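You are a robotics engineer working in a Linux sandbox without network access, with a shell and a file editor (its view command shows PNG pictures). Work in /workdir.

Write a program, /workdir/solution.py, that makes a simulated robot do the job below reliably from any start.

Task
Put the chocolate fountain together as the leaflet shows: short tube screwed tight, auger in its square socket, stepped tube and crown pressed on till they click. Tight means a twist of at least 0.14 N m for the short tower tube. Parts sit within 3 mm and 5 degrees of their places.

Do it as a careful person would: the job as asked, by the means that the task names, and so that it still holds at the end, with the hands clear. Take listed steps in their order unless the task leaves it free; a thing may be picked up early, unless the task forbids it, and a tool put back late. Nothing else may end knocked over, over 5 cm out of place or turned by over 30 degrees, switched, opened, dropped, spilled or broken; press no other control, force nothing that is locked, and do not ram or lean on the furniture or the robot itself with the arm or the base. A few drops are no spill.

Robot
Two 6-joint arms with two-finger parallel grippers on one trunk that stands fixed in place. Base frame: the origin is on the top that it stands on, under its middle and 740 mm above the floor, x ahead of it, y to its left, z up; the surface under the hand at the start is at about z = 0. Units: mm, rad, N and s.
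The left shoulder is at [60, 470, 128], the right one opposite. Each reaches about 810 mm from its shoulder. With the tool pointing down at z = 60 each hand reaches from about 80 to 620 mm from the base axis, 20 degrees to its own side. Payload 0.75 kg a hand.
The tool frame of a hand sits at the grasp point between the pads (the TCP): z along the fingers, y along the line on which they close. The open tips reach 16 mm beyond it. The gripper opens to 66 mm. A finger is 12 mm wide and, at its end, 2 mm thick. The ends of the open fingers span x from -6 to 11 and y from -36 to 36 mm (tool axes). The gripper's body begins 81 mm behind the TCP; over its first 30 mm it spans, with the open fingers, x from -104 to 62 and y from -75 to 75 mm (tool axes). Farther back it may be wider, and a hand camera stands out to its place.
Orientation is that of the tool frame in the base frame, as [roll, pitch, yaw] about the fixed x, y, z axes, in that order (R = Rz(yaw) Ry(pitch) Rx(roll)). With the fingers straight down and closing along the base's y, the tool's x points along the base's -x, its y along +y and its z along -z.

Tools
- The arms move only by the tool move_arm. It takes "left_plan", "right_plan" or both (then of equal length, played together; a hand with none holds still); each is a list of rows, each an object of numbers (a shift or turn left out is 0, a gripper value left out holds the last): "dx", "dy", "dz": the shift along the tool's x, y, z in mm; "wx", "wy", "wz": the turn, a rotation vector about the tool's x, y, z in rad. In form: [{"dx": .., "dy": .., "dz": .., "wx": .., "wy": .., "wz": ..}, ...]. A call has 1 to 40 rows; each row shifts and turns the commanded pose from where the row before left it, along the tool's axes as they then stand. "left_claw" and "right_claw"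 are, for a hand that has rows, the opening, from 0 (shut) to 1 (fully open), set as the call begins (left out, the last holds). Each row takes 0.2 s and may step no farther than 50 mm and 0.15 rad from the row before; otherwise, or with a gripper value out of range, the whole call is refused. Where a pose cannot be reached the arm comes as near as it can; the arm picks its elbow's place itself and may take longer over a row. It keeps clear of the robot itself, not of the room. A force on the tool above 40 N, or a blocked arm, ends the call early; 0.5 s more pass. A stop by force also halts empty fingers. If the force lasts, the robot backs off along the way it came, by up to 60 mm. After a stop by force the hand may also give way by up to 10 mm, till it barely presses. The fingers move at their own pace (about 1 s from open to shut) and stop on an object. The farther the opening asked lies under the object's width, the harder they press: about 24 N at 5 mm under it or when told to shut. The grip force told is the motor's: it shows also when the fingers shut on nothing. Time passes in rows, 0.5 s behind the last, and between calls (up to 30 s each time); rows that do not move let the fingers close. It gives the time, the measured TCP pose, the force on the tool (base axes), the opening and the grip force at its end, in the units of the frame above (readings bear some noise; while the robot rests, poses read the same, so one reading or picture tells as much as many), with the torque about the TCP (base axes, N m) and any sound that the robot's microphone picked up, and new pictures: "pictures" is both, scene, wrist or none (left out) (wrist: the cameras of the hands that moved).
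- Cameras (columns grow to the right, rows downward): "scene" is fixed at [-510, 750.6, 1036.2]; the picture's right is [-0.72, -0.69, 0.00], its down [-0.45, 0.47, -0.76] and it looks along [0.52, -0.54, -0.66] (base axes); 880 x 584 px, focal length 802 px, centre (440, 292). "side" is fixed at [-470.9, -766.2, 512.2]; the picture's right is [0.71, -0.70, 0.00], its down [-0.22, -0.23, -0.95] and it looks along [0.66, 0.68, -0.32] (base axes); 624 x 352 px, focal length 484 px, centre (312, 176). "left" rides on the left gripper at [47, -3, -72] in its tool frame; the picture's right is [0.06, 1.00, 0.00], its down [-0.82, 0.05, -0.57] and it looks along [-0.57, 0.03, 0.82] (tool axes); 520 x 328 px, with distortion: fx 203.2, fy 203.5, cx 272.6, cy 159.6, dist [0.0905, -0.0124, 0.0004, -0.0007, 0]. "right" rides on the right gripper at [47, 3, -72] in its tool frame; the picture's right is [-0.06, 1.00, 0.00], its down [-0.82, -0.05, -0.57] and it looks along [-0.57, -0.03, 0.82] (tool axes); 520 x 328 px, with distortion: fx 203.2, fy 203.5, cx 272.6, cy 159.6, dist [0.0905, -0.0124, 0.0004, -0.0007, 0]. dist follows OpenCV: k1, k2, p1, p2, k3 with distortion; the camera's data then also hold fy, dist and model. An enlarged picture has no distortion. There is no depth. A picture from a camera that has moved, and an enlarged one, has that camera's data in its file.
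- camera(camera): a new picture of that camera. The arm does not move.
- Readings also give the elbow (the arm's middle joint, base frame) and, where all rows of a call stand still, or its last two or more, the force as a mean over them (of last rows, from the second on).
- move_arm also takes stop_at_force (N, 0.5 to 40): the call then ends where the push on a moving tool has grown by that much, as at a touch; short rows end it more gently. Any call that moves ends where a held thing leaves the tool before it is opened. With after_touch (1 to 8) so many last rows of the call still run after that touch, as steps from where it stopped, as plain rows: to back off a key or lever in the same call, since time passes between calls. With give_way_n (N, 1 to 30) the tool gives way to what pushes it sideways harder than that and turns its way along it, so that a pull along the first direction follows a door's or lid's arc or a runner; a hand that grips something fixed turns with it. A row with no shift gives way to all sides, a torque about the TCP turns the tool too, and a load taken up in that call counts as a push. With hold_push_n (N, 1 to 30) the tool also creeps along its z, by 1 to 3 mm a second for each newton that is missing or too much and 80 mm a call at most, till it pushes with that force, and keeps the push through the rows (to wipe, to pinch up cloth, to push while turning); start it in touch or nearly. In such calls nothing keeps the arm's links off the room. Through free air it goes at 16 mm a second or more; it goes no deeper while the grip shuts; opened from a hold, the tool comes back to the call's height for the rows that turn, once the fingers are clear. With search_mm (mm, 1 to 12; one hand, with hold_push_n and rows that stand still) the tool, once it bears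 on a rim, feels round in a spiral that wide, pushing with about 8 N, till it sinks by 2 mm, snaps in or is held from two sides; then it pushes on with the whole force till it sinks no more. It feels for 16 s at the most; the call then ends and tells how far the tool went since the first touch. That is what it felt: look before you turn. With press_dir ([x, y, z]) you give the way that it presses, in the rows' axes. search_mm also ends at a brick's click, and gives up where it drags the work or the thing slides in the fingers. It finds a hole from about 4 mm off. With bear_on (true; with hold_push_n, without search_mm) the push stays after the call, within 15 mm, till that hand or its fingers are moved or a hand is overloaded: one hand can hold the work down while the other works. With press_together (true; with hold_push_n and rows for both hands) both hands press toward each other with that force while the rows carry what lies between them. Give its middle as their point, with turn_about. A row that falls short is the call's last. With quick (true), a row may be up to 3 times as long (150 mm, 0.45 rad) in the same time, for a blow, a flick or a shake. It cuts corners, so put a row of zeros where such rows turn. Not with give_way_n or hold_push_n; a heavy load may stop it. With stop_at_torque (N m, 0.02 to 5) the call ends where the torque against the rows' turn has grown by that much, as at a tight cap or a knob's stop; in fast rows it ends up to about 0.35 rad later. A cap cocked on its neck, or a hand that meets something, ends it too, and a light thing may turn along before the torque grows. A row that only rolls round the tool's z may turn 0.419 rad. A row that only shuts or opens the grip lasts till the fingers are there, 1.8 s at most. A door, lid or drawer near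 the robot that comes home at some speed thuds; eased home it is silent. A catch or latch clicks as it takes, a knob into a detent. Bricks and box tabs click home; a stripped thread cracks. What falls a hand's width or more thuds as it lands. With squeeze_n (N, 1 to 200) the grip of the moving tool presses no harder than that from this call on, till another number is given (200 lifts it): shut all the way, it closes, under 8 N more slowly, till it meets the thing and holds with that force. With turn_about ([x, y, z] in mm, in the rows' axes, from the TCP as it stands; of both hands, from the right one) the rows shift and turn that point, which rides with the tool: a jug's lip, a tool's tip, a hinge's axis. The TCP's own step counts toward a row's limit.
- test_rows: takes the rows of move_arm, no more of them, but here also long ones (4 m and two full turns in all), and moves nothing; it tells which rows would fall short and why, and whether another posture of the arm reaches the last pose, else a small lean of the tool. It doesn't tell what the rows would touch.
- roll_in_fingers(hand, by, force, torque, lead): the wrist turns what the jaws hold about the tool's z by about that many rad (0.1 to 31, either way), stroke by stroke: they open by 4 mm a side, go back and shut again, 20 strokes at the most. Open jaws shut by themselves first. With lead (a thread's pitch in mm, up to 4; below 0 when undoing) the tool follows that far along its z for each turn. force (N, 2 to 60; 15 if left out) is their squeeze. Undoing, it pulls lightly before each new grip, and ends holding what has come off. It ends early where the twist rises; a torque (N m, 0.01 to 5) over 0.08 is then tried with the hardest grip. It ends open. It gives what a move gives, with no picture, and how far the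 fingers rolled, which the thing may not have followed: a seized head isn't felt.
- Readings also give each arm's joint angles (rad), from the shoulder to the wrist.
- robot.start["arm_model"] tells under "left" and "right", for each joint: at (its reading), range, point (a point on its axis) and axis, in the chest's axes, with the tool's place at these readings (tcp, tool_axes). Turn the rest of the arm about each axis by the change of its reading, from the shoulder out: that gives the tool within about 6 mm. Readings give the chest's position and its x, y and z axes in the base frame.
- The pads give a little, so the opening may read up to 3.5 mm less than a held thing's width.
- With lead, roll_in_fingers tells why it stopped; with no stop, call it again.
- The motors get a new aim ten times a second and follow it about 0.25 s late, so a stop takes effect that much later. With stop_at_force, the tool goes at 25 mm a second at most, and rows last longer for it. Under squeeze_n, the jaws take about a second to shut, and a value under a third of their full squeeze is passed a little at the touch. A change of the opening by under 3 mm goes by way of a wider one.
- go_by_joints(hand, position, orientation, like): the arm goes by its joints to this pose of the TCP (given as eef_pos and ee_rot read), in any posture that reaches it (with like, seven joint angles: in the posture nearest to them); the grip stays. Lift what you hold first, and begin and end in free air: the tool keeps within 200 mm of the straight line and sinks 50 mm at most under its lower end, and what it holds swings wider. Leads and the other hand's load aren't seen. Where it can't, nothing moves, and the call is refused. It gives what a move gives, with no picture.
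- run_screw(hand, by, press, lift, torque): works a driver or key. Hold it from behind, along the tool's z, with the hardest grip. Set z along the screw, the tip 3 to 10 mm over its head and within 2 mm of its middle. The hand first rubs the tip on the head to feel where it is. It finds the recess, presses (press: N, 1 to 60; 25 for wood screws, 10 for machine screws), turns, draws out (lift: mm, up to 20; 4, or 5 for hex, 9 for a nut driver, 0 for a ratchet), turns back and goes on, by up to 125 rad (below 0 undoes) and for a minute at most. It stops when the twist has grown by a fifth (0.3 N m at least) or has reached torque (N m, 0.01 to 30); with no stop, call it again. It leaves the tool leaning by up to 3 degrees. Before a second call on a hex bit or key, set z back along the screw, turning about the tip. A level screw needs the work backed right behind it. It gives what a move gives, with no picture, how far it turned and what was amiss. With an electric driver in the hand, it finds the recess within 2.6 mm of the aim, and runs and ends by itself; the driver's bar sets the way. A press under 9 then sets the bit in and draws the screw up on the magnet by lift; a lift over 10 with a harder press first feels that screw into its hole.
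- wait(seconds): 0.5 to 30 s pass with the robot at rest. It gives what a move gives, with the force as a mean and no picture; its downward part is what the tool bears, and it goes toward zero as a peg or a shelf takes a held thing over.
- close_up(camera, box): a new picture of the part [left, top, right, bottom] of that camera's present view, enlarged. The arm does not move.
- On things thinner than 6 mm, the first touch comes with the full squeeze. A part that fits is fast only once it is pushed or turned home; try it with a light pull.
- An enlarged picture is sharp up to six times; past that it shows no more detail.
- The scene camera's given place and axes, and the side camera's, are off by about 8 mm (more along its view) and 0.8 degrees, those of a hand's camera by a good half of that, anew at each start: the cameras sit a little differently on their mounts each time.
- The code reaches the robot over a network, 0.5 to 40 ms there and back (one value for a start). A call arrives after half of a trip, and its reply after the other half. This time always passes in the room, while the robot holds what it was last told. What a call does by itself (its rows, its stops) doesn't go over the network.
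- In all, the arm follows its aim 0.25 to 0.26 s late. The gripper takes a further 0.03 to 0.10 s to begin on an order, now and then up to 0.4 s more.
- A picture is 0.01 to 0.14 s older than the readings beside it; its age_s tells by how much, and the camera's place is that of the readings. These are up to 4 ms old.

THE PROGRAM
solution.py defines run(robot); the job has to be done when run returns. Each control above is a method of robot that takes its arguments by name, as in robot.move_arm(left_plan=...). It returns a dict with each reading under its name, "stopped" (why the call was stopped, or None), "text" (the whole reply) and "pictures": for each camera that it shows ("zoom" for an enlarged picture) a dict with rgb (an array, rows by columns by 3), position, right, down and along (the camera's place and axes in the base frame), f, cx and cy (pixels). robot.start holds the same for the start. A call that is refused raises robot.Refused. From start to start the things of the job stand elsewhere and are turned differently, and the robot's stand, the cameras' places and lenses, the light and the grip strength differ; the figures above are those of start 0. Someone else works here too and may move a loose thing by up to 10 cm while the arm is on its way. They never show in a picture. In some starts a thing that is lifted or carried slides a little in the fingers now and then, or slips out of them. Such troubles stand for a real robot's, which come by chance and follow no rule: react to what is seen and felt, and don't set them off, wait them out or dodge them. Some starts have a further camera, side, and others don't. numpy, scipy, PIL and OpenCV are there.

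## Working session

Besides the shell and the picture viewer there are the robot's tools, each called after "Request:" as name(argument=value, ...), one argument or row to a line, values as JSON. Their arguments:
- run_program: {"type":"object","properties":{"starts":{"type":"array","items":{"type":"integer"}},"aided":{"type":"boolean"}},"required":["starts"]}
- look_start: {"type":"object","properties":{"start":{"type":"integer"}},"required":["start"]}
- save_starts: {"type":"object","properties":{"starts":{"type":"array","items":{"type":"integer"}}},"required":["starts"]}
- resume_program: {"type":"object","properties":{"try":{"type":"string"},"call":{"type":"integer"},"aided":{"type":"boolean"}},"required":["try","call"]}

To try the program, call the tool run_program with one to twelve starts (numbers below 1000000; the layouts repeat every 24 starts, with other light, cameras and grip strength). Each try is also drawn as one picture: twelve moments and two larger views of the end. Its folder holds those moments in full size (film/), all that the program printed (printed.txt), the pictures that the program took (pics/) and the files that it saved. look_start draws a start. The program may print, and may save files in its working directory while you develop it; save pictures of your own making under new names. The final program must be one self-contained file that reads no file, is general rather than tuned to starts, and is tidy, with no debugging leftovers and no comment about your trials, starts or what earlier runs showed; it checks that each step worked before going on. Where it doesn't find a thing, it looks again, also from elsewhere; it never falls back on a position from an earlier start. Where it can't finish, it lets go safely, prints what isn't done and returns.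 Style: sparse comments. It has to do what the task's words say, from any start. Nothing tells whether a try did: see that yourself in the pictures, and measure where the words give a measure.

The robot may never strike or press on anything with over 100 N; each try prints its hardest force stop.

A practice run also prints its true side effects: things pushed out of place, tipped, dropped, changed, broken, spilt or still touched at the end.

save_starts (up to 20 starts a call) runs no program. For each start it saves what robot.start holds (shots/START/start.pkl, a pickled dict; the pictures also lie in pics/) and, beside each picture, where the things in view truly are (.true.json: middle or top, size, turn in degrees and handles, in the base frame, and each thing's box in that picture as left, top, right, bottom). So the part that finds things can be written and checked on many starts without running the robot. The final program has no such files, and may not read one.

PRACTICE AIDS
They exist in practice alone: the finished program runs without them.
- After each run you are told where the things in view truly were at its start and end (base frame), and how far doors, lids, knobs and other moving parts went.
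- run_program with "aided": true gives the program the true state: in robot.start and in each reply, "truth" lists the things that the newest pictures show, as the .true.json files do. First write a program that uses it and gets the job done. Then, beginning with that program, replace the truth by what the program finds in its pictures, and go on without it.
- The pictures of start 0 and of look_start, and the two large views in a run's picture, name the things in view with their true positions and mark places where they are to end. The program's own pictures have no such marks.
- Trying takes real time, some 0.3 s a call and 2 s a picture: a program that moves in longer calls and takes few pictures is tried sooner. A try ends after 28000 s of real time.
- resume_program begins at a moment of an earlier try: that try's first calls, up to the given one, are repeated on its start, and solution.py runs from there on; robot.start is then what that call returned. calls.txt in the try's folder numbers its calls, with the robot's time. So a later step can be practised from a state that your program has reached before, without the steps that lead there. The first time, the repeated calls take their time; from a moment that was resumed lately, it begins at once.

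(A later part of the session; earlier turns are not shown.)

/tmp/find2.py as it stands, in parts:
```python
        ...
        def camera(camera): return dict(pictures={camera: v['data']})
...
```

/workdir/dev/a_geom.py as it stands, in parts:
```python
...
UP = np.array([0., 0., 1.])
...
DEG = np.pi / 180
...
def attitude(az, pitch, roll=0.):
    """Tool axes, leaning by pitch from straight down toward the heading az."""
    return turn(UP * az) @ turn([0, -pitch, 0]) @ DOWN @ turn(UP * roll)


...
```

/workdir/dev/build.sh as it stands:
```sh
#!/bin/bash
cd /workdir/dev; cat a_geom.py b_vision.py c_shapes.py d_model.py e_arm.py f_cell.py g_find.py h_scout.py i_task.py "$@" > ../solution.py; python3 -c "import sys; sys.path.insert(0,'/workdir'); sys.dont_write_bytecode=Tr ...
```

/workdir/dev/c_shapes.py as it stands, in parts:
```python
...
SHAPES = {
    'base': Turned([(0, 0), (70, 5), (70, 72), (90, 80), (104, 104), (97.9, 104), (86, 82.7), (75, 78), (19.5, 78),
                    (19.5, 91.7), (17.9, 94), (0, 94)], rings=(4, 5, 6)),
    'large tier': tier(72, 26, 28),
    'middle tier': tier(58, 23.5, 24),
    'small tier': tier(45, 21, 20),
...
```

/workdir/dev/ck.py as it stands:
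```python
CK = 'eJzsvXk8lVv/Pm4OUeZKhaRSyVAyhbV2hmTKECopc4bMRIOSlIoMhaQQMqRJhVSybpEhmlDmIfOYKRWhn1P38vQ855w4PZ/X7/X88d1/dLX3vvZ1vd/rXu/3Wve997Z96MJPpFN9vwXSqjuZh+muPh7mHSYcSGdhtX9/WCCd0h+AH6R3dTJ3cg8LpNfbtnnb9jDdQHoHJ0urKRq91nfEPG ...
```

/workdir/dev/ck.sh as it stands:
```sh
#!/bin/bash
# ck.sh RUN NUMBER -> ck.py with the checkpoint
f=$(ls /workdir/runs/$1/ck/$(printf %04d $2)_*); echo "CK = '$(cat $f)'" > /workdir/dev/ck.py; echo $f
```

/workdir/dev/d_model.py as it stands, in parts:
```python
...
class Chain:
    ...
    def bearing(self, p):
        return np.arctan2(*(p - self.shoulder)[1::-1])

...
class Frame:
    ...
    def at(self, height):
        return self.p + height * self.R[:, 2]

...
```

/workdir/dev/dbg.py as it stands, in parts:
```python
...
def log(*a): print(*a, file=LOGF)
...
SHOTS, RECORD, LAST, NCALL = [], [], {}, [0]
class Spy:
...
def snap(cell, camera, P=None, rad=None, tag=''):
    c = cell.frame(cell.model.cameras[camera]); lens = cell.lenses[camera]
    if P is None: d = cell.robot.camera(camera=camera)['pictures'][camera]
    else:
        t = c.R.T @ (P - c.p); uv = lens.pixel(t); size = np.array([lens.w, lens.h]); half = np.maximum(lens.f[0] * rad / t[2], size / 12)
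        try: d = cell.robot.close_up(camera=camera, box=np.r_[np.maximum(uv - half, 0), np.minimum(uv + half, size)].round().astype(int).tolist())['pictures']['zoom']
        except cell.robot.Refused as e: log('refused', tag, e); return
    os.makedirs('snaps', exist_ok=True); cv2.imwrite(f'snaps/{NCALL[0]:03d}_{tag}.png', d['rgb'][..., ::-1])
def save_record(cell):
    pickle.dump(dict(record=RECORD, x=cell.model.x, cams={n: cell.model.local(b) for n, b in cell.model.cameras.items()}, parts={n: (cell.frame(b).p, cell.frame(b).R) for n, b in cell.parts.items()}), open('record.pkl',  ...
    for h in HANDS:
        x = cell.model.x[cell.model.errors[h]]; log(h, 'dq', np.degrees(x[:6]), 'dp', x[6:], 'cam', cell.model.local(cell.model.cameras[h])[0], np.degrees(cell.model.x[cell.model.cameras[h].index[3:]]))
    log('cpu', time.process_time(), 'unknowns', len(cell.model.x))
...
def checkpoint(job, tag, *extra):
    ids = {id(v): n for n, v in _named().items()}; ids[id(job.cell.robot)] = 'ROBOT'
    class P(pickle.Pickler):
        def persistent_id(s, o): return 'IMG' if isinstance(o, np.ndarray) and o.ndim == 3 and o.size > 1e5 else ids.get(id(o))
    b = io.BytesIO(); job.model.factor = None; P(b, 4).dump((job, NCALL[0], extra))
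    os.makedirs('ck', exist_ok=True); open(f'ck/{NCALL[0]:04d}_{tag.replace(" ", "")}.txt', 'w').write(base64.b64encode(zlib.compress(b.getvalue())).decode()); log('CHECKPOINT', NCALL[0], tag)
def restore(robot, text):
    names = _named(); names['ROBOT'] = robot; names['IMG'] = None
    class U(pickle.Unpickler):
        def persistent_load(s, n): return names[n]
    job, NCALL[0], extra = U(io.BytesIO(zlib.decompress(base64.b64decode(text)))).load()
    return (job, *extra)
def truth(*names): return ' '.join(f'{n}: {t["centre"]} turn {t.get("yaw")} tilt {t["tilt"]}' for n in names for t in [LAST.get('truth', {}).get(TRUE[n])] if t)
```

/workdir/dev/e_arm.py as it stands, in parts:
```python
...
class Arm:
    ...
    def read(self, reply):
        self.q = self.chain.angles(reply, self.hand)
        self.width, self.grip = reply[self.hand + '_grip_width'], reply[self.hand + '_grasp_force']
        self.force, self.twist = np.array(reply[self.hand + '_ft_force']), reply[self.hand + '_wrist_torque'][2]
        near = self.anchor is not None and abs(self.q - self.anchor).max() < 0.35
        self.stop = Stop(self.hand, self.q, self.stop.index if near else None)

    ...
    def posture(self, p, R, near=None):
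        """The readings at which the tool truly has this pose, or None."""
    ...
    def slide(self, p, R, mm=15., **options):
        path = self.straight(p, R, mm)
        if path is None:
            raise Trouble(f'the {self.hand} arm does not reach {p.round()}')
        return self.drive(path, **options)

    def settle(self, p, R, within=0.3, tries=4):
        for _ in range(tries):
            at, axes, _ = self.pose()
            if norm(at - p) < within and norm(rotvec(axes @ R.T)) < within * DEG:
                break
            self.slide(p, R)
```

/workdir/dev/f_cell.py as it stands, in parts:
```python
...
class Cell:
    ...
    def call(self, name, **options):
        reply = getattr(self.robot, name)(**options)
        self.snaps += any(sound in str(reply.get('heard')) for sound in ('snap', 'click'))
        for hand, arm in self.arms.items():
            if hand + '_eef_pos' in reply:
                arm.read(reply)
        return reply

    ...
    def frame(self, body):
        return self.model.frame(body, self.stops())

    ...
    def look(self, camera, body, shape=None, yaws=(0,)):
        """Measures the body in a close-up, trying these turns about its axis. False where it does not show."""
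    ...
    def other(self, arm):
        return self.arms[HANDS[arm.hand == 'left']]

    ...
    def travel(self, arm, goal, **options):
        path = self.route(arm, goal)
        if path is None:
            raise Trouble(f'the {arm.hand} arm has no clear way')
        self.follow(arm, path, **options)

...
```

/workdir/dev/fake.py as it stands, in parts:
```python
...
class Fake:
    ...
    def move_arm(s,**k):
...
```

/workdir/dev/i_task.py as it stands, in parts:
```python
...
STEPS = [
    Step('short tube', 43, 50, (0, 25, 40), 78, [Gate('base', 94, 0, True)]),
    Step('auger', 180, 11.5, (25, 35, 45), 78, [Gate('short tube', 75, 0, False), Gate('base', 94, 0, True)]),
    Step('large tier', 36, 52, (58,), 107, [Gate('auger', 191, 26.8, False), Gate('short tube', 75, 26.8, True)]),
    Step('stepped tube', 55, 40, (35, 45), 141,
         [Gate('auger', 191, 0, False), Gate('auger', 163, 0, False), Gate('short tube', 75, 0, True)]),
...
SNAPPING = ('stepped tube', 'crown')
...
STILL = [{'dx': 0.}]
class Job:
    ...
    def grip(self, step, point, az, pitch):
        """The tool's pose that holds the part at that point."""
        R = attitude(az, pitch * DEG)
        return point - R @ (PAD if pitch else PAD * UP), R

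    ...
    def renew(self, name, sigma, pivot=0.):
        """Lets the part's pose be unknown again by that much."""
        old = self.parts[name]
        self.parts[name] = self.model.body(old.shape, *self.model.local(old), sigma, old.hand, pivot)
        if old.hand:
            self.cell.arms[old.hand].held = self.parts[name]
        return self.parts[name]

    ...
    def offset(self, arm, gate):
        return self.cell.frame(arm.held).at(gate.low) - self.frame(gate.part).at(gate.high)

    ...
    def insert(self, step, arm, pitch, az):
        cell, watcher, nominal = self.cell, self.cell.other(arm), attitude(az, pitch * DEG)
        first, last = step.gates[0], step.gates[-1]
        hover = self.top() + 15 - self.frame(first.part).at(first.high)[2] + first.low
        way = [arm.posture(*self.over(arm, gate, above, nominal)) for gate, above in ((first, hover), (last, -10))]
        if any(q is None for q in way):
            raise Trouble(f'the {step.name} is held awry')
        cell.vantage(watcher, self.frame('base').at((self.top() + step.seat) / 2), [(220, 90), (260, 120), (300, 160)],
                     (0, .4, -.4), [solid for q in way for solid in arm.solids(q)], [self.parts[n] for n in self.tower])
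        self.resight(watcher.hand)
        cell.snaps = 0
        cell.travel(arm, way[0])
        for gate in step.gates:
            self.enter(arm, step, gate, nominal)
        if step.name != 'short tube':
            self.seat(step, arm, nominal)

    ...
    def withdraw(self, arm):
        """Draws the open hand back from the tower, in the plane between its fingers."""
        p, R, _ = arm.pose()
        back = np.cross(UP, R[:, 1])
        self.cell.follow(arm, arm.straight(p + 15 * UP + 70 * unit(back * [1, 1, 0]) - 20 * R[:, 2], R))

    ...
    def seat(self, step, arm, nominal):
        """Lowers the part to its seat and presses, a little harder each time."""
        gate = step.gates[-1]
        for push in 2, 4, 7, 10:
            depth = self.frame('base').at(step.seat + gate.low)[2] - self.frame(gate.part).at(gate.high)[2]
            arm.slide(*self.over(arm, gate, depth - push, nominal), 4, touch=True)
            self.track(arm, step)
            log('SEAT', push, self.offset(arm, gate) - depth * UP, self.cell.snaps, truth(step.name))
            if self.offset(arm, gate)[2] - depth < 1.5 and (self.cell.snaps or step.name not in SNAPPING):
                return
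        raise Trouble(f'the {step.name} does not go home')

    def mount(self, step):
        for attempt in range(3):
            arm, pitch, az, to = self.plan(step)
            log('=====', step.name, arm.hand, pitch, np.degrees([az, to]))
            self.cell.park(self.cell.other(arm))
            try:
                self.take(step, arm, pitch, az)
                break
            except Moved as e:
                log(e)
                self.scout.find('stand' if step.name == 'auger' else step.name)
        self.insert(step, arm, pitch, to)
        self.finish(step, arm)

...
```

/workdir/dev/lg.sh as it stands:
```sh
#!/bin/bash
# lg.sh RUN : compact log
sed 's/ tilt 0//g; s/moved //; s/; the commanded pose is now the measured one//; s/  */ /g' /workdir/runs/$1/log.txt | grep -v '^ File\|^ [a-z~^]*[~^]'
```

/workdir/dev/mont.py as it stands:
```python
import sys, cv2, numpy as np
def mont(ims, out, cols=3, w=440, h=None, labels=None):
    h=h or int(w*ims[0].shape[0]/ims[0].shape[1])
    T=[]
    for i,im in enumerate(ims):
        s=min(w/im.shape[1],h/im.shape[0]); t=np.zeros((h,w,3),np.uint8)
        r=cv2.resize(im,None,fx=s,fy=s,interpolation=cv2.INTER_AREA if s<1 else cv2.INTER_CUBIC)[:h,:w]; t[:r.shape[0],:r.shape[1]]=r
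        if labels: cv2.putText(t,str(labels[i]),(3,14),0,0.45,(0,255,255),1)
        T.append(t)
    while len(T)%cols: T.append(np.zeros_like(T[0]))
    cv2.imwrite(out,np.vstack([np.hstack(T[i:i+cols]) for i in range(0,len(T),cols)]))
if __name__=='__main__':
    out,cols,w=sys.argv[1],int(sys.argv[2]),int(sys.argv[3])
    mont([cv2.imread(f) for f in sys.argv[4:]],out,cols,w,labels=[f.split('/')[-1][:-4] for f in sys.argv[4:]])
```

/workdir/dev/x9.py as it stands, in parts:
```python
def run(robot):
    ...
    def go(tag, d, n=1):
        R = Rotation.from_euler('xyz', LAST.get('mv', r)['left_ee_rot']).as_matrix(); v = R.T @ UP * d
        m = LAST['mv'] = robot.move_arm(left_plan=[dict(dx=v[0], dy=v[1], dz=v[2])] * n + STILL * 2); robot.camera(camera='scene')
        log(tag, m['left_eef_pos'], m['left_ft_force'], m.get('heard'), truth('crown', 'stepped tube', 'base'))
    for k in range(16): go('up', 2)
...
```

```bash
cd /workdir/runs; ../dev/lg.sh 015_start1 | grep -v "^ >\|HEARD" | sed 's/turn [-0-9.]*//g; s/base: .*//; s/stepped tube/st/; s/\.0,/,/g' | cut -c1-150
```

```text
up [292.3, -13.6, 278.5] [-2.2, 5.6, -0.8] None crown: [300, 0, 257.0]  st: [300, 0, 197.0]  
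up [292.2, -12.7, 278.2] [-3.4, 10.6, -5.1] None crown: [299, 1, 257.0]  tilt 1 st: [300, 0, 197.0]  tilt 1 
up [292.1, -12.3, 278.3] [-4, 11.8, -6.0] None crown: [299, 1, 257.0]  tilt 1 st: [300, 1, 197.0]  tilt 1 
up [291.7, -12, 278.4] [-5, 12.2, -7.2] None crown: [299, 2, 258.0]  tilt 1 st: [300, 1, 197.0]  tilt 1 
up [291.9, -12.2, 278.3] [-5.4, 13.7, -8.2] None crown: [299, 2, 257.0]  tilt 1 st: [299, 1, 197.0]  tilt 1 
up [291.9, -12.2, 278.2] [-6.1, 13.3, -10.8] None crown: [299, 2, 257.0]  tilt 1 st: [299, 1, 197.0]  tilt 1 
up [291.6, -11.5, 278.3] [-4.8, 12.9, -11.6] None crown: [299, 2, 258.0]  tilt 1 st: [299, 1, 198.0]  tilt 1 
up [291.7, -11.2, 281.1] [-6.3, 13.8, -11.6] None crown: [299, 2, 260.0]  tilt 1 st: [299, 1, 200.0]  tilt 1 
up [291.6, -11.6, 283.2] [-6.8, 15.1, -11.5] None crown: [299, 2, 262.0]  tilt 1 st: [299, 1, 202.0]  tilt 1 
up [291.6, -11.3, 285.0] [-6.6, 15.5, -11.8] None crown: [298, 3, 265.0]  tilt 1 st: [299, 2, 204.0]  tilt 1 
up [291.5, -11.1, 287.0] [-6.9, 14.9, -12.5] None crown: [298, 3, 266.0]  tilt 1 st: [299, 2, 206.0]  tilt 1 
up [291.5, -11.4, 289.0] [-5.6, 12.3, -11.1] None crown: [298, 2, 268.0]  tilt 1 st: [299, 1, 208.0]  tilt 1 
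up [291.4, -11.2, 291.7] [-6.4, 15.2, -12.7] None crown: [298, 3, 271.0]  tilt 1 st: [299, 2, 211.0]  tilt 1 
up [291.2, -10.6, 292.4] [-6.4, 13.4, -12.2] None crown: [298, 3, 272.0]  tilt 1 st: [299, 2, 212.0]  tilt 1 
up [291.3, -10.8, 295.5] [-6.2, 15.1, -12.4] None crown: [298, 3, 275.0]  tilt 1 st: [299, 2, 215.0]  tilt 1 
up [291.4, -11.3, 297.4] [-8, 14.3, -12.3] None crown: [298, 3, 277.0]  tilt 1 st: [299, 2, 217.0]  tilt 1 
down [291.6, -11.9, 297.7] [-0.6, 2.4, -2.2] None crown: [299, 2, 277.0]  tilt 1 st: [299, 1, 217.0]  tilt 1 
down [292.2, -12.9, 297.5] [2.1, -5.7, 4.3] None crown: [299, 1, 277.0]  tilt 2 st: [300, -1, 217.0]  tilt 2 
down [292.3, -13.4, 294.2] [3.2, -5.7, 5.1] None crown: [299, 0, 273.0]  tilt 1 st: [300, -1, 213.0]  tilt 1 
down [292.5, -14, 290.4] [3.8, -8.6, 3.8] None crown: [299, 0, 270.0]  tilt 1 st: [300, -1, 210.0]  tilt 1 
down [292.6, -14.6, 289.8] [3.6, -8.1, 6.4] None crown: [300, -1, 269.0]  tilt 1 st: [301, -2, 209.0]  tilt 1 
down [292.7, -15.1, 289.9] [6.5, -12.6, 10.1] None crown: [300, -1, 269.0]  tilt 1 st: [301, -2, 209.0]  tilt 1 
down [292.5, -14.6, 289.9] [5.1, -12.4, 10.1] None crown: [300, -1, 269.0]  tilt 1 st: [301, -2, 209.0]  tilt 1 
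down [292.5, -14.8, 289.9] [5.3, -11.2, 11.5] None crown: [300, -1, 269.0]  tilt 1 st: [301, -2, 209.0]  tilt 1 
down [292.4, -14.8, 290.0] [4.6, -10.7, 12.1] None crown: [300, -1, 269.0]  tilt 1 st: [301, -2, 209.0]  tilt 1 
down [292.3, -14.6, 290.0] [4.2, -9.9, 12.9] None crown: [300, -1, 269.0]  tilt 1 st: [301, -2, 209.0]  tilt 1 
down [292.2, -14.5, 290.0] [4.1, -9.3, 12.8] None crown: [300, -1, 269.0]  tilt 1 st: [301, -2, 209.0]  tilt 1 
down [292.1, -14.4, 290.0] [4.9, -8.1, 13.4] None crown: [300, -1, 269.0]  tilt 1 st: [301, -2, 209.0]  tilt 1 
down [292.1, -14.2, 289.9] [4.4, -9.1, 13.3] None crown: [299, -1, 269.0]  tilt 2 st: [300, -2, 209.0]  tilt 2 
down [291.9, -13.9, 289.9] [3.4, -8.3, 15.2] None crown: [299, -1, 269.0]  tilt 2 st: [300, -2, 209.0]  tilt 2 
down [292, -14.2, 290.0] [3.4, -7.2, 16.0] None crown: [299, -1, 269.0]  tilt 2 st: [300, -2, 209.0]  tilt 2 
down [291.8, -13.9, 290.0] [2.3, -3.8, 16.0] None crown: [299, -1, 269.0]  tilt 2 st: [300, -2, 209.0]  tilt 2 
down [291.6, -13.4, 289.9] [0.6, -0.6, 13.9] None crown: [299, 0, 269.0]  tilt 2 st: [300, -2, 209.0]  tilt 2 
down [291.7, -13.6, 290.0] [3.5, -5.9, 19.2] None crown: [299, -1, 269.0]  tilt 2 st: [300, -2, 209.0]  tilt 2 
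up [291.6, -13.4, 290.0] [-1.6, 5.4, 9.2] None crown: [299, 0, 269.0]  tilt 2 st: [300, -2, 209.0]  tilt 2 
up [291.4, -12.7, 289.9] [-3.2, 9.1, 5.5] None crown: [299, 0, 269.0]  tilt 2 st: [300, -2, 209.0]  tilt 2 
up [291.5, -12.7, 289.9] [-4.3, 9.1, 4.2] None crown: [299, 0, 269.0]  tilt 2 st: [300, -2, 209.0]  tilt 2 
up [291.5, -12.6, 289.8] [-4, 10.1, 3.3] None crown: [299, 0, 269.0]  tilt 2 st: [300, -1, 209.0]  tilt 2 
up [291.5, -12.3, 289.7] [-3.7, 10.3, 1.1] None crown: [299, 1, 269.0]  tilt 2 st: [300, -1, 209.0]  tilt 2 
up [291.5, -12.2, 289.6] [-3.7, 10.8, 0.0] None crown: [299, 1, 269.0]  tilt 2 st: [300, -1, 209.0]  tilt 2 
up [291.5, -11.9, 289.2] [-4.4, 11.4, -1.5] None crown: [299, 1, 268.0]  tilt 2 st: [300, -1, 208.0]  tilt 2 
up [291.7, -12.1, 289.2] [-5, 12.4, -3.8] None crown: [299, 1, 268.0]  tilt 2 st: [300, -1, 208.0]  tilt 2 
up [291.8, -12.3, 289.2] [-5.4, 12, -4.4] None crown: [299, 1, 269.0]  tilt 2 st: [300, -1, 208.0]  tilt 2 
up [291.7, -11.9, 289.1] [-5.2, 13, -6.1] None crown: [299, 1, 268.0]  tilt 2 st: [300, -1, 208.0]  tilt 2 
up [291.8, -12.3, 289.2] [-3.8, 8.5, -4.2] None crown: [299, 1, 269.0]  tilt 2 st: [300, -1, 208.0]  tilt 2 
up [291.6, -11.7, 289.0] [-6.1, 13.6, -10.0] None crown: [299, 2, 268.0]  tilt 2 st: [300, -1, 208.0]  tilt 2 
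up [291.7, -11.4, 288.4] [-7.9, 15.3, -11.8] None crown: [298, 2, 268.0]  tilt 2 st: [299, 0, 208.0]  tilt 2 
up [291.5, -11.6, 289.5] [-8.6, 14.9, -12.4] None crown: [298, 2, 269.0]  tilt 2 st: [299, 0, 209.0]  tilt 2 
up [291.5, -11.6, 291.4] [-7, 14.2, -12.6] None crown: [298, 2, 271.0]  tilt 2 st: [299, 0, 211.0]  tilt 2 
up [291.7, -11.9, 293.2] [-6.8, 15.7, -12.7] None crown: [298, 2, 273.0]  tilt 2 st: [299, 0, 213.0]  tilt 2 
```

```bash
cd /workdir/dev; ./lg.sh 014_start1 | grep -B9 -A8 "HEARD 'snap'" | cut -c1-150; cat > x9.py <<'EOF'


def run(robot):
    robot = Spy(robot); r = robot.move_arm(left_plan=STILL)
    def go(tag, d, n=1):
        R = Rotation.from_euler('xyz', LAST.get('mv', r)['left_ee_rot']).as_matrix(); v = R.T @ d
        m = LAST['mv'] = robot.move_arm(left_plan=[dict(dx=v[0], dy=v[1], dz=v[2])] * n + STILL * 2); robot.camera(camera='scene')
        log(tag, m['left_eef_pos'], m['left_ft_force'], m.get('heard'), truth('stepped tube', 'base')); return m
    n = 0
    for k in range(20):
        m = go('up', 2 * UP); n += 1
        if m['left_eef_pos'][2] > r['left_eef_pos'][2] + 3: break
    for k in range(n + 8):
        if go('down', -2 * UP).get('heard'): break
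    for k in range(8):
        if go('side', np.array([1.5, 0, 0])).get('heard'): break
EOF
./build.sh dbg.py x9.py
```

```text
 look 314 left stepped tube* d=135 q=0.62 n=206 [-0.01 -0.03 -0.03] 0.0deg chi 0 | true [299.0, 0.0, 204.0] tilt 1 off [-6.4 -2.7 -0.1]
gate Gate(part='short tube', high=75, low=0, tight=True) 1 [-0.19 -0.44 3.96] -> [-0.58 -0.47 -5.29]
 m315 t=468 left 3 -> [290.3 -0.4 207.7] err [-0.3 0.5 3.1] rot 0.5 F [0. 0.4 3.4] w 38.9 
 look 316 left stepped tube* d=135 q=0.62 n=206 [0.04 0.05 0.11] 0.1deg chi 0 | true [300.0, 0.0, 198.0] off [-6.8 -2.8 0.3]
SEAT 2 [ 0.06 -0.09 1.14] 0 stepped tube: [300.0, 0.0, 198.0] turn 17.0
 m317 t=470 left 2 -> [290.4 -0.5 207.5] err [-0.2 0.3 4.9] rot 0.7 F [-0.2 0.5 4.6] w 38.9 
 look 318 left stepped tube* d=135 q=0.63 n=206 [-0.01 -0. -0.03] 0.0deg chi 0 | true [300.0, 0.0, 198.0] off [-6.8 -2.9 0.1]
SEAT 4 [-0.02 -0.44 0.99] 0 stepped tube: [300.0, 0.0, 198.0] turn 17.0
 > 319 move_arm {} heard: snap w 38.9 65.6
 HEARD 'snap'
 m319 t=472 left 2 -> [290.7 -0.8 206.4] err [0.1 0. 6.9] rot 0.7 F [-3.2 3.8 5.3] w 38.9 
 look 320 left stepped tube* d=135 q=0.61 n=205 [ 0.05 -0.12 -0.43] 0.5deg chi 0 | true [300.0, 0.0, 197.0] off [-6.4 -3.2 0.1]
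SEAT 7 [ 0.24 -0.26 -0.02] 1 stepped tube: [300.0, 0.0, 197.0] turn 17.0
 > 321 move_arm {'left_claw': 1.0} w 65.9 65.6
 m322 t=476 left 6 -> [236.1 61.8 241.9] err [-1.2 1.2 7.5] rot 0.9 F [ 4.7 -10.1 2.3] w 65.9 
 look 323 left stepped tube d=221 q=0.57 n=311 [-0.37 0.5 -0.23] 0.1deg chi 0 | true [300.0, 0.0, 197.0] off [-6.7 -3.5 0.6]
 look 324 right stepped tube d=264 q=0.64 n=351 [ 0.16 -0.57 0.27] 0.0deg chi 3 | true [300.0, 0.0, 197.0] off [-6.8 -3.5 0.3]
PLACED stepped tube [ 0.06 -0.22 141.2 ] [-0.03 -0.01 0. ] stepped tube: [300.0, 0.0, 197.0] turn 17.0 base: [300.0, 0.0, 52.0] turn -90.0
```

Request:
resume_program(
  try="014_start1",
  call=320,
  aided=true,
)

```text
start 1: the program ran to its end; ended at 508 s after 63 calls; force stops 0; side effects: cf upper is still touched; picture: runs/016_start1/film.png
truly, at the start (base frame, mm): fountain auger middle [159.0, -334.0, 101.0], turned -114.0 degrees; large fountain tier middle [347.0, 222.0, 21.0], turned -44.0 degrees; middle fountain tier middle [519.0, -161.0, 19.0], turned 16.0 degrees; small fountain tier middle [304.0, -304.0, 17.0], turned 10.0 degrees; short tower tube middle [90.0, -203.0, 38.0], turned -126.0 degrees; stepped tower tube middle [147.0, 256.0, 56.0], turned 92.0 degrees; fountain crown middle [294.0, 397.0, 16.0], turned 128.0 degrees; fountain base middle [300.0, 0.0, 52.0], turned -90.0 degrees; auger stand middle [159.0, -334.0, 11.0], turned -114.0 degrees; fountain leaflet middle [585.0, 317.0, 133.0], turned -91.0 degrees
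truly, at the end (base frame, mm): fountain auger middle [301.0, 0.0, 174.0], turned -93.0 degrees; large fountain tier middle [301.0, 0.0, 128.0], turned -15.0 degrees; middle fountain tier middle [519.0, -161.0, 19.0], turned 16.0 degrees; small fountain tier middle [304.0, -304.0, 17.0], turned 10.0 degrees; short tower tube middle [301.0, 1.0, 116.0], turned 28.0 degrees; stepped tower tube middle [301.0, 0.0, 197.0], turned 20.0 degrees; fountain crown middle [294.0, 397.0, 16.0], turned 128.0 degrees; fountain base middle [301.0, 1.0, 52.0], turned -89.0 degrees; auger stand middle [159.0, -335.0, 11.0], turned -114.0 degrees; fountain leaflet middle [585.0, 317.0, 133.0], turned -91.0 degrees
```

```bash
cd /workdir/runs; ../dev/lg.sh 016_start1 | grep -v "^ >\|HEARD" | sed 's/turn [-0-9.]*//g; s/base: .*//; s/stepped tube/st/; s/\.0,/,/g' | cut -c1-150
```

```text
up [285.5, -13.9, 212.8] [-3.2, 6.7, -0.1] None st: [300, 0, 197.0]  
up [285.5, -13.8, 212.8] [-2.5, 8.6, -2.5] None st: [300, 0, 197.0]  
up [285.6, -13.8, 212.8] [-1.5, 7.7, -3.5] None st: [300, 0, 197.0]  
up [285.7, -13.8, 212.8] [-1.8, 7.4, -5.0] None st: [300, 0, 197.0]  
up [285.7, -13.8, 212.8] [-1, 6.6, -5.1] None st: [300, 0, 197.0]  
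up [285.8, -13.7, 212.8] [-0.5, 6.8, -8.3] None st: [300, 0, 197.0]  
up [285.8, -13.1, 212.6] [-2.8, 5.8, -8.6] None st: [300, 1, 197.0]  
up [285.7, -12.6, 212.8] [-1, 6.2, -10.1] None st: [300, 1, 198.0]  
up [285.6, -12.4, 212.9] [-2, 6, -9.6] None st: [299, 2, 198.0]  
up [285.6, -12, 213.2] [-1.7, 6.8, -13.1] None st: [299, 2, 198.0]  tilt 1 
up [285.6, -11.7, 213.3] [-1.4, 6, -11.9] None st: [299, 2, 198.0]  tilt 1 
up [285.7, -11.8, 215.4] [-0.7, 4.2, -7.1] pop st: [299, 2, 200.0]  tilt 3 
up [285.8, -11.5, 216.9] [-0.6, 2.7, -7.6] None st: [299, 2, 202.0]  tilt 3 
down [285.8, -11.6, 217.3] [0.2, -0.8, -4.8] None st: [299, 2, 202.0]  tilt 3 
down [285.9, -12.4, 217.8] [1.5, -4.1, -0.7] None st: [299, 1, 202.0]  tilt 2 
down [286.3, -12.9, 218.4] [1.9, -7, 2.0] None st: [300, 1, 203.0]  tilt 1 
down [286.7, -13.7, 218.7] [3.2, -6.9, 3.7] None st: [300, 0, 203.0]  
down [286.9, -13.8, 217.6] [3.1, -7.2, 3.9] None st: [301, 0, 202.0]  
down [286.7, -13.6, 215.7] [2.8, -7, 2.7] None st: [301, 0, 200.0]  
down [286.7, -13.6, 214.3] [2.8, -5.7, 3.8] None st: [301, 0, 199.0]  
down [286.8, -13.7, 214.2] [3.4, -2.9, 4.0] None st: [301, 0, 199.0]  
down [287.1, -14.2, 213.8] [3.5, -6.8, 5.6] None st: [301, -1, 198.0]  tilt 1 
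down [286.7, -13.6, 212.8] [2.6, -5.7, 6.1] snap st: [301, 0, 197.0]  tilt 1 
side [286.6, -13.5, 212.8] [-0.6, -2.4, 4.9] None st: [301, 0, 197.0]  tilt 1 
side [286.8, -13.3, 212.7] [-3.2, 5.1, 2.3] None st: [301, 0, 197.0]  
side [286.8, -13.2, 212.7] [-4.7, 7.7, 1.3] None st: [301, 1, 197.0]  
side [286.9, -13.1, 212.6] [-6.1, 10.1, 0.3] None st: [301, 1, 197.0]  
side [287.1, -13.1, 212.6] [-7.2, 11.9, 0.6] None st: [301, 1, 197.0]  
side [287.2, -13.1, 212.6] [-8.5, 15.2, -0.2] None st: [301, 1, 197.0]  
side [287.3, -13.1, 212.7] [-9.6, 16.5, 0.7] None st: [301, 0, 197.0]  
side [287.4, -13.2, 212.7] [-10, 14.3, 1.2] None st: [301, 0, 197.0]  
```

```bash
cd /workdir/dev; cat > x9.py <<'EOF'


def run(robot):
    robot = Spy(robot); LAST['mv'] = robot.move_arm(left_plan=STILL)
    def go(d, n=1, **k):
        R = Rotation.from_euler('xyz', LAST['mv']['left_ee_rot']).as_matrix(); v = R.T @ UP * d
        m = LAST['mv'] = robot.move_arm(left_plan=[dict(dx=v[0], dy=v[1], dz=v[2])] * n + STILL * 2, **k); robot.camera(camera='scene'); CMD[0] += d * n
        return m
    def show(tag, m): log(tag, CMD, m['left_eef_pos'], m['left_ft_force'], m['left_grip_width'], m['left_grasp_force'], m.get('heard'), truth('crown', 'stepped tube'))
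    CMD = [0]
    for trial, (sq, step) in enumerate([(8, 2), (8, 12), (200, 12), (6, 12), (200, 2), (8, 2), (200, 12), (8, 12)]):
        m = go(0, 3, squeeze_n=sq, left_claw=0); show(f'== {sq} {step}', m)
        for k in range(30 // step + 1):
            m = go(-step if step < 5 else -step / 4, 1 if step < 5 else 4)
            if m.get('heard'): break
        show('pressed', m)
        m = go(0, 3, squeeze_n=200, left_claw=0)
        for k in range(26):
            m = go(2)
            if m.get('heard'): show('  pull', m)
            if LAST['truth']['fountain crown']['centre'][2] > 260: break
        show('pulled', m); go(-3, 4)
EOF
./build.sh dbg.py x9.py
```

```text
(no output)
```

Request:
resume_program(
  try="014_start1",
  call=431,
  aided=true,
)

```text
start 1: the program ran to its end; ended at 827 s after 295 calls; force stops 0; side effects: cf crown is still touched; cf small is still touched; picture: runs/017_start1/film.png
truly, at the start (base frame, mm): fountain auger middle [159.0, -334.0, 101.0], turned -114.0 degrees; large fountain tier middle [347.0, 222.0, 21.0], turned -44.0 degrees; middle fountain tier middle [519.0, -161.0, 19.0], turned 16.0 degrees; small fountain tier middle [304.0, -304.0, 17.0], turned 10.0 degrees; short tower tube middle [90.0, -203.0, 38.0], turned -126.0 degrees; stepped tower tube middle [147.0, 256.0, 56.0], turned 92.0 degrees; fountain crown middle [294.0, 397.0, 16.0], turned 128.0 degrees; fountain base middle [300.0, 0.0, 52.0], turned -90.0 degrees; auger stand middle [159.0, -334.0, 11.0], turned -114.0 degrees; fountain leaflet middle [585.0, 317.0, 133.0], turned -91.0 degrees
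truly, at the end (base frame, mm): fountain auger middle [300.0, 0.0, 174.0], turned -95.0 degrees; large fountain tier middle [300.0, 0.0, 128.0], turned -16.0 degrees; middle fountain tier middle [300.0, -1.0, 174.0], turned 46.0 degrees; small fountain tier middle [301.0, 0.0, 214.0], turned 127.0 degrees; short tower tube middle [300.0, 0.0, 116.0], turned 27.0 degrees; stepped tower tube middle [300.0, -1.0, 197.0], turned 13.0 degrees; fountain crown middle [300.0, -2.0, 258.0], turned -18.0 degrees; fountain base middle [300.0, 0.0, 52.0], turned -90.0 degrees; auger stand middle [159.0, -335.0, 11.0], turned -114.0 degrees; fountain leaflet middle [585.0, 317.0, 133.0], turned -91.0 degrees
```

```bash
cd /workdir/runs; ../dev/lg.sh 017_start1 | grep -v "HEARD" | grep -v "^ >.*squeeze" | sed 's/turn [-0-9.]*//g; s/base: .*//; s/stepped tube/st/; s/\.0,/,/g' | cut -c1-170
```

```text
== 8 2 [0] [292.9, -13.1, 278.6] [6, -13.2, 7.1] 53.4 8.3 None crown: [301, 0, 258.0]  st: [300, 0, 197.0] 
 > 4 move_arm {} heard: snap, pop w 53.4 66.0
pressed [-2] [292.5, -13, 277.2] [6.4, -12.1, 7.2] 53.4 8.4 snap, pop crown: [300, 0, 257.0]  st: [300, 0, 197.0] 
pulled [6] [291, -9.4, 281.2] [-6.8, 11.7, -10.9] 52.8 31.1 None crown: [299, 3, 261.0]  tilt 1 st: [299, 2, 201.0]  tilt 1
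== 8 12 [-6] [292.1, -12.5, 277.3] [5.4, -11.5, 8.5] 53.4 8.2 None crown: [300, 0, 257.0]  st: [300, 0, 197.0] 
pressed [-42.0] [292.1, -11.5, 244.8] [2.4, -3.9, 4.7] 45.8 5.8 None crown: [300, 0, 257.0]  st: [300, 0, 197.0] 
 > 34 move_arm {} heard: pop w 45.1 66.0
 pull [-34.0] [290.5, -8.9, 246.1] [-5.1, 10.4, -5.9] 45.1 29.5 pop crown: [299, 2, 259.0]  tilt 2 st: [300, 1, 197.0]  tilt 1
pulled [-32.0] [290.4, -8.8, 247.7] [-5.7, 11.9, -6.9] 45.1 30.6 None crown: [299, 2, 261.0]  tilt 2 st: [300, 1, 197.0] 
 > 38 move_arm {} heard: snap w 45.0 66.0
== 200 12 [-44.0] [292.2, -12.2, 244.5] [3.8, -7.4, 9.6] 45.0 29.3 None crown: [300, -1, 257.0]  st: [300, 0, 197.0] 
pressed [-80.0] [292.1, -14.1, 240.2] [1.9, -4.3, 24.4] 43.4 32.0 None crown: [300, -1, 257.0]  st: [300, 0, 197.0] 
 > 54 move_arm {} heard: snap w 43.4 66.0
 pull [-74.0] [291.8, -13.2, 240.2] [-2.2, 7.1, 12.8] 43.4 32.0 snap crown: [300, 0, 257.0]  st: [300, 0, 197.0] 
 > 90 move_arm {} heard: pop, pop w 43.4 66.0
 pull [-38.0] [290.9, -9.7, 240.8] [-4.9, 10.3, -6.6] 43.4 32.4 pop, pop crown: [299, 1, 259.0]  st: [300, 0, 197.0]  tilt 1
pulled [-36.0] [290.8, -9.6, 242.8] [-5.3, 10.8, -6.1] 43.4 31.9 None crown: [299, 1, 261.0]  st: [300, 0, 197.0] 
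 > 94 move_arm {} heard: snap, snap w 43.4 66.0
== 6 12 [-48.0] [291.9, -11.8, 239.5] [4.1, -7.3, 8.4] 44.2 8.6 None crown: [300, 0, 257.0]  st: [300, 0, 197.0] 
pressed [-84.0] [291.7, -13.9, 239.3] [0.9, -1.2, 28.7] 44.2 8.5 None crown: [300, 0, 257.0]  st: [300, 0, 197.0] 
 > 110 move_arm {} heard: pop w 43.4 66.0
 pull [-78.0] [291.5, -13.8, 239.4] [-3.1, 10.6, 14.9] 43.4 30.6 pop crown: [300, 0, 257.0]  st: [300, 0, 197.0] 
 > 118 move_arm {} heard: snap w 43.4 66.0
 pull [-70.0] [291.6, -14, 239.4] [-2.6, 7, 10.8] 43.4 30.7 snap crown: [300, -1, 257.0]  tilt 1 st: [300, 0, 197.0] 
 > 130 move_arm {} heard: pop w 43.4 66.0
 pull [-58.0] [291.6, -13.5, 239.4] [-3.1, 5.3, 3.5] 43.4 30.2 pop crown: [300, -1, 258.0]  tilt 1 st: [300, 0, 197.0] 
 > 136 move_arm {} heard: snap w 43.3 66.0
 pull [-52.0] [291.2, -12.4, 239.5] [-3.7, 7.4, -1.2] 43.3 30.9 snap crown: [300, 0, 258.0]  tilt 2 st: [300, 0, 197.0] 
 > 144 move_arm {} heard: pop w 43.3 66.0
 pull [-44.0] [291, -10.7, 239.6] [-5, 10.6, -5.1] 43.3 30.5 pop crown: [299, 1, 258.0]  tilt 2 st: [300, 0, 197.0] 
 > 146 move_arm {} heard: snap, pop w 43.4 66.0
 pull [-42.0] [291.2, -10.7, 240.0] [-4.8, 11.4, -5.1] 43.4 30.9 snap, pop crown: [299, 1, 258.0]  tilt 2 st: [300, 0, 197.0] 
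 > 150 move_arm {} heard: pop w 43.4 66.0
 pull [-38.0] [290.9, -10.1, 242.3] [-5.9, 11.8, -7.3] 43.4 30.6 pop crown: [299, 1, 261.0]  tilt 2 st: [300, 0, 197.0] 
pulled [-38.0] [290.9, -10.1, 242.3] [-5.9, 11.8, -7.3] 43.4 30.6 pop crown: [299, 1, 261.0]  tilt 2 st: [300, 0, 197.0] 
 > 152 move_arm {} heard: snap w 43.4 66.0
== 200 2 [-50.0] [292.2, -13, 239.5] [2.6, -4.9, 8.6] 43.4 30.7 snap crown: [300, -1, 258.0]  tilt 1 st: [300, 0, 197.0] 
 > 164 move_arm {} heard: pop w 43.4 66.0
pressed [-60.0] [291.9, -12.9, 239.2] [2.4, -3, 14.4] 43.4 30.8 pop crown: [300, -1, 258.0]  st: [300, 0, 197.0] 
 > 170 move_arm {} heard: snap w 43.3 66.0
 pull [-56.0] [291.8, -12.8, 239.2] [-3, 8.7, 2.5] 43.3 30.2 snap crown: [300, -1, 258.0]  st: [300, 0, 197.0] 
 > 184 move_arm {} heard: pop w 43.4 66.0
 pull [-42.0] [291.4, -10.6, 239.7] [-5, 12.7, -5.9] 43.4 30.9 pop crown: [299, 1, 259.0]  st: [300, 0, 197.0] 
pulled [-38.0] [291.2, -10.3, 243.2] [-4.6, 12, -6.1] 43.4 30.4 None crown: [299, 1, 262.0]  tilt 1 st: [300, 0, 197.0] 
== 8 2 [-50.0] [292.3, -12.6, 239.1] [-1.5, 3.9, 3.3] 44.0 8.7 snap crown: [301, -1, 258.0]  st: [300, 0, 197.0] 
 > 202 move_arm {} heard: pop w 43.9 66.0
pressed [-60.0] [292.2, -12.9, 239.1] [1, -2.9, 14.5] 43.9 8.6 pop crown: [300, -1, 258.0]  st: [300, 0, 197.0] 
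 > 220 move_arm {} heard: pop w 43.3 66.0
 pull [-44.0] [291.5, -11.2, 239.8] [-3.2, 11.9, -4.6] 43.3 30.9 pop crown: [300, 1, 258.0]  tilt 1 st: [300, 0, 197.0] 
pulled [-38.0] [291.5, -10.9, 242.3] [-5.5, 12.6, -6.8] 43.3 31.1 None crown: [299, 1, 261.0]  tilt 1 st: [300, 0, 197.0] 
== 200 12 [-50.0] [292.5, -13.3, 239.6] [0.9, -4.4, 8.9] 43.2 30.4 snap crown: [301, -1, 258.0]  tilt 1 st: [300, 0, 197.0] 
 > 232 move_arm {} heard: pop w 43.3 66.0
pressed [-62.0] [292.3, -13.3, 239.6] [1.5, -2.2, 14.9] 43.3 31.3 pop crown: [300, -1, 258.0]  st: [300, 0, 197.0] 
 > 244 move_arm {} heard: snap w 43.2 66.0
 pull [-52.0] [292.1, -13.2, 239.6] [-4, 9.1, -0.8] 43.2 31.0 snap crown: [300, -1, 258.0]  st: [300, 0, 197.0] 
 > 254 move_arm {} heard: pop w 43.3 66.0
 pull [-42.0] [291.4, -11.1, 240.1] [-5.6, 13, -6.5] 43.3 30.4 pop crown: [300, 1, 259.0]  tilt 1 st: [300, 0, 197.0] 
pulled [-38.0] [291.9, -11.6, 242.5] [-4.8, 12.2, -7.2] 43.3 30.4 None crown: [300, 0, 261.0]  tilt 1 st: [300, 0, 197.0] 
== 8 12 [-50.0] [292.6, -13.6, 239.5] [-1.7, 0.4, 6.2] 43.9 8.5 snap crown: [301, -2, 258.0]  st: [300, 0, 197.0] 
 > 264 move_arm {} heard: pop w 43.9 66.0
pressed [-62.0] [292.4, -13.6, 239.2] [1.1, -2.5, 15.2] 43.9 8.9 pop crown: [300, -1, 258.0]  st: [300, 0, 197.0] 
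 > 270 move_arm {} heard: pop w 43.3 66.0
 pull [-58.0] [292.3, -13.7, 239.4] [-2.5, 8.4, 6.1] 43.3 31.1 pop crown: [300, -1, 258.0]  st: [300, 0, 197.0] 
 > 274 move_arm {} heard: snap w 43.3 66.0
 pull [-54.0] [292.2, -13.7, 239.4] [-3.3, 9.6, 1.1] 43.3 31.1 snap crown: [300, -1, 258.0]  tilt 1 st: [300, 0, 197.0] 
 > 290 move_arm {} heard: pop w 43.3 66.0
 pull [-38.0] [292.1, -12.3, 240.1] [-5.4, 10.5, -7.3] 43.3 31.3 pop crown: [300, -1, 259.0]  st: [300, 0, 197.0] 
pulled [-36.0] [292.1, -12.6, 242.9] [-4.7, 11.1, -7.4] 43.3 30.9 None crown: [300, -1, 261.0]  st: [300, 0, 197.0] 
 > 294 move_arm {} heard: snap w 43.3 66.0
```

```bash
cd /workdir/dev; ls ../runs/014_start1/ck; python3 - <<'EOF'
s=open('f_cell.py').read()
s=s.replace("""        self.snaps += any(sound in str(reply.get('heard')) for sound in ('snap', 'click'))
""","""        heard = str(reply.get('heard'))
        self.snaps += heard.count('snap') - heard.count('pop')
""")
open('f_cell.py','w').write(s)
s=open('i_task.py').read()
s=s.replace("        cell.snaps = 0\n","").replace("154.2","155.2").replace("196.2","197.2").replace("239,","241,")
s=s.replace("""            if self.offset(arm, gate)[2] - depth < 1.5 and (self.cell.snaps or step.name not in SNAPPING):
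""","""            if self.offset(arm, gate)[2] - depth < 2:
""")
a=s.index("    def mount(self")
s=s[:a]+'''    def press(self, arm, name, wanted):
        """Presses on the part's top rim with the flats of both fingers, till that many joints have clicked."""
        cell, shape = self.cell, SHAPES[name]
        R = attitude(arm.chain.bearing(self.frame(name).p), 70 * DEG)
        span = 2 * shape.section[shape.section[:, 1] > shape.height - 2, 0].max() - 8

        def pose(above):
            return self.frame(name).at(shape.height + above) - R @ [10.7, 0, 8.3], R

        cell.travel(arm, arm.posture(*pose(35)), claw=span)
        cell.look(cell.other(arm).hand, self.parts[name])
        arm.settle(*pose(8), 1, 4)
        for above in range(2, -17, -3):
            arm.slide(*pose(above), 3, touch=True)
            log('PRESS', above, cell.snaps, truth(name, 'stepped tube', 'base'))
            if cell.snaps >= wanted:
                break
        snap(cell, cell.other(arm).hand, self.frame(name).at(shape.height), 60, 'press')
        arm.slide(*pose(30))

'''+s[a:]
open('i_task.py','w').write(s)
EOF
n=$(ls ../runs/014_start1/ck | grep crown | cut -c1-4); ./ck.sh 014_start1 $((10#$n))
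cat > x12.py <<'EOF'


def run(robot):
    job, = restore(Spy(robot), CK); cell = job.cell; cell.snaps = 1; step = STEPS[-1]
    for a in cell.arms.values(): a.read(robot.start)
    try:
        job.mount(step); arm = cell.arms['left']
        arm.call(STILL); checkpoint(job, 'crown on')
        job.press(arm, 'crown', 2)
        for trial in range(4):
            log('######## regrip', trial, cell.snaps)
            az = arm.chain.bearing(job.frame('crown').p)
            cell.look('right', job.renew('crown', [2, 2, 2, .02, .02, .01]))
            p, R = job.grip(step, job.frame('crown').at(26), az, 25)
            cell.travel(arm, arm.posture(p + 40 * UP, R), claw=66); arm.settle(p, R, 1, 4); arm.call(STILL * 5, claw=0)
            for k in range(12):
                arm.slide(p + UP * (3 + 2 * k), R, touch=True)
                if arm.pose()[0][2] > p[2] + 3: break
            cell.robot.camera(camera='scene'); log('PULLED', cell.snaps, truth('crown', 'stepped tube', 'base'))
            for push in (2, 4, 7, 10)[:4 if trial % 2 else 1]:
                arm.slide(p - push * UP, R, 3, touch=True)
                if cell.snaps == 2: break
            arm.call(STILL * 5, claw=66); job.withdraw(arm); cell.robot.camera(camera='scene'); log('RELEASED', cell.snaps, truth('crown', 'stepped tube', 'base'))
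            if cell.snaps < 2: job.press(arm, 'crown', 2)
    except Exception as e: log(traceback.format_exc()); print(repr(e))
    finally: save_record(job.cell)
EOF
./build.sh dbg.py ck.py x12.py
```

```text
0091_beforeshorttube.txt
0176_beforeauger.txt
0220_beforelargetier.txt
0266_beforesteppedtube.txt
0325_beforemiddletier.txt
0364_beforesmalltier.txt
0400_beforecrown.txt
/workdir/runs/014_start1/ck/0400_beforecrown.txt
```

Request:
resume_program(
  try="014_start1",
  call=400,
  aided=true,
)

```text
start 1: the program ran to its end; ended at 644 s after 35 calls; force stops 0; side effects: none; picture: runs/018_start1/film.png
truly, at the start (base frame, mm): fountain auger middle [159.0, -334.0, 101.0], turned -114.0 degrees; large fountain tier middle [347.0, 222.0, 21.0], turned -44.0 degrees; middle fountain tier middle [519.0, -161.0, 19.0], turned 16.0 degrees; small fountain tier middle [304.0, -304.0, 17.0], turned 10.0 degrees; short tower tube middle [90.0, -203.0, 38.0], turned -126.0 degrees; stepped tower tube middle [147.0, 256.0, 56.0], turned 92.0 degrees; fountain crown middle [294.0, 397.0, 16.0], turned 128.0 degrees; fountain base middle [300.0, 0.0, 52.0], turned -90.0 degrees; auger stand middle [159.0, -334.0, 11.0], turned -114.0 degrees; fountain leaflet middle [585.0, 317.0, 133.0], turned -91.0 degrees
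truly, at the end (base frame, mm): fountain auger middle [300.0, 0.0, 174.0], turned -95.0 degrees; large fountain tier middle [300.0, 0.0, 128.0], turned -16.0 degrees; middle fountain tier middle [300.0, -1.0, 174.0], turned 50.0 degrees; small fountain tier middle [300.0, 0.0, 214.0], turned 138.0 degrees; short tower tube middle [300.0, 0.0, 116.0], turned 28.0 degrees; stepped tower tube middle [300.0, 0.0, 197.0], turned 18.0 degrees; fountain crown middle [300.0, 0.0, 258.0], turned -10.0 degrees; fountain base middle [300.0, 0.0, 52.0], turned -90.0 degrees; auger stand middle [159.0, -335.0, 11.0], turned -114.0 degrees
TypeError("unsupported operand type(s) for +: 'NoneType' and 'int'")
```

```bash
cd /workdir/runs; ../dev/lg.sh 018_start1 | grep -E "SEAT|PRESS|HEARD|####|PULLED|RELEASED|PLACED|Trouble|Error|REJ" | sed 's/turn [-0-9.]*//g; s/stepped tube/st/; s/\.0,/,/g' | cut -c1-170; ../dev/lg.sh 018_start1 | grep -A14 -m1 "PRESS" | grep "^ m" | cut -c1-140;  python3 ../dev/mont.py /tmp/m.png 2 520 $(ls 018_start1/snaps/* | head -2)
```

```text
SEAT 2 [ 0.68 -0.18 1.37] 1 crown: [300, 0, 258.0] 
PLACED crown [ 0.29 0.68 242.51] [ 0.03 -0.03 0. ] crown: [300, 0, 258.0]  base: [300, 0, 52.0] 
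TypeError: unsupported operand type(s) for +: 'NoneType' and 'int'ls: cannot access '018_start1/snaps/*': No such file or directory
Traceback (most recent call last):
  File "/workdir/runs/../dev/mont.py", line 14, in <module>
    mont([cv2.imread(f) for f in sys.argv[4:]],out,cols,w,labels=[f.split('/')[-1][:-4] for f in sys.argv[4:]])
    ~~~~^^^^^^^^^^^^^^^^^^^^^^^^^^^^^^^^^^^^^^^^^^^^^^^^^^^^^^^^^^^^^^^^^^^^^^^^^^^^^^^^^^^^^^^^^^^^^^^^^^^^^^^
  File "/workdir/runs/../dev/mont.py", line 3, in mont
    h=h or int(w*ims[0].shape[0]/ims[0].shape[1])
                 ~~~^^^
IndexError: list index out of range
```

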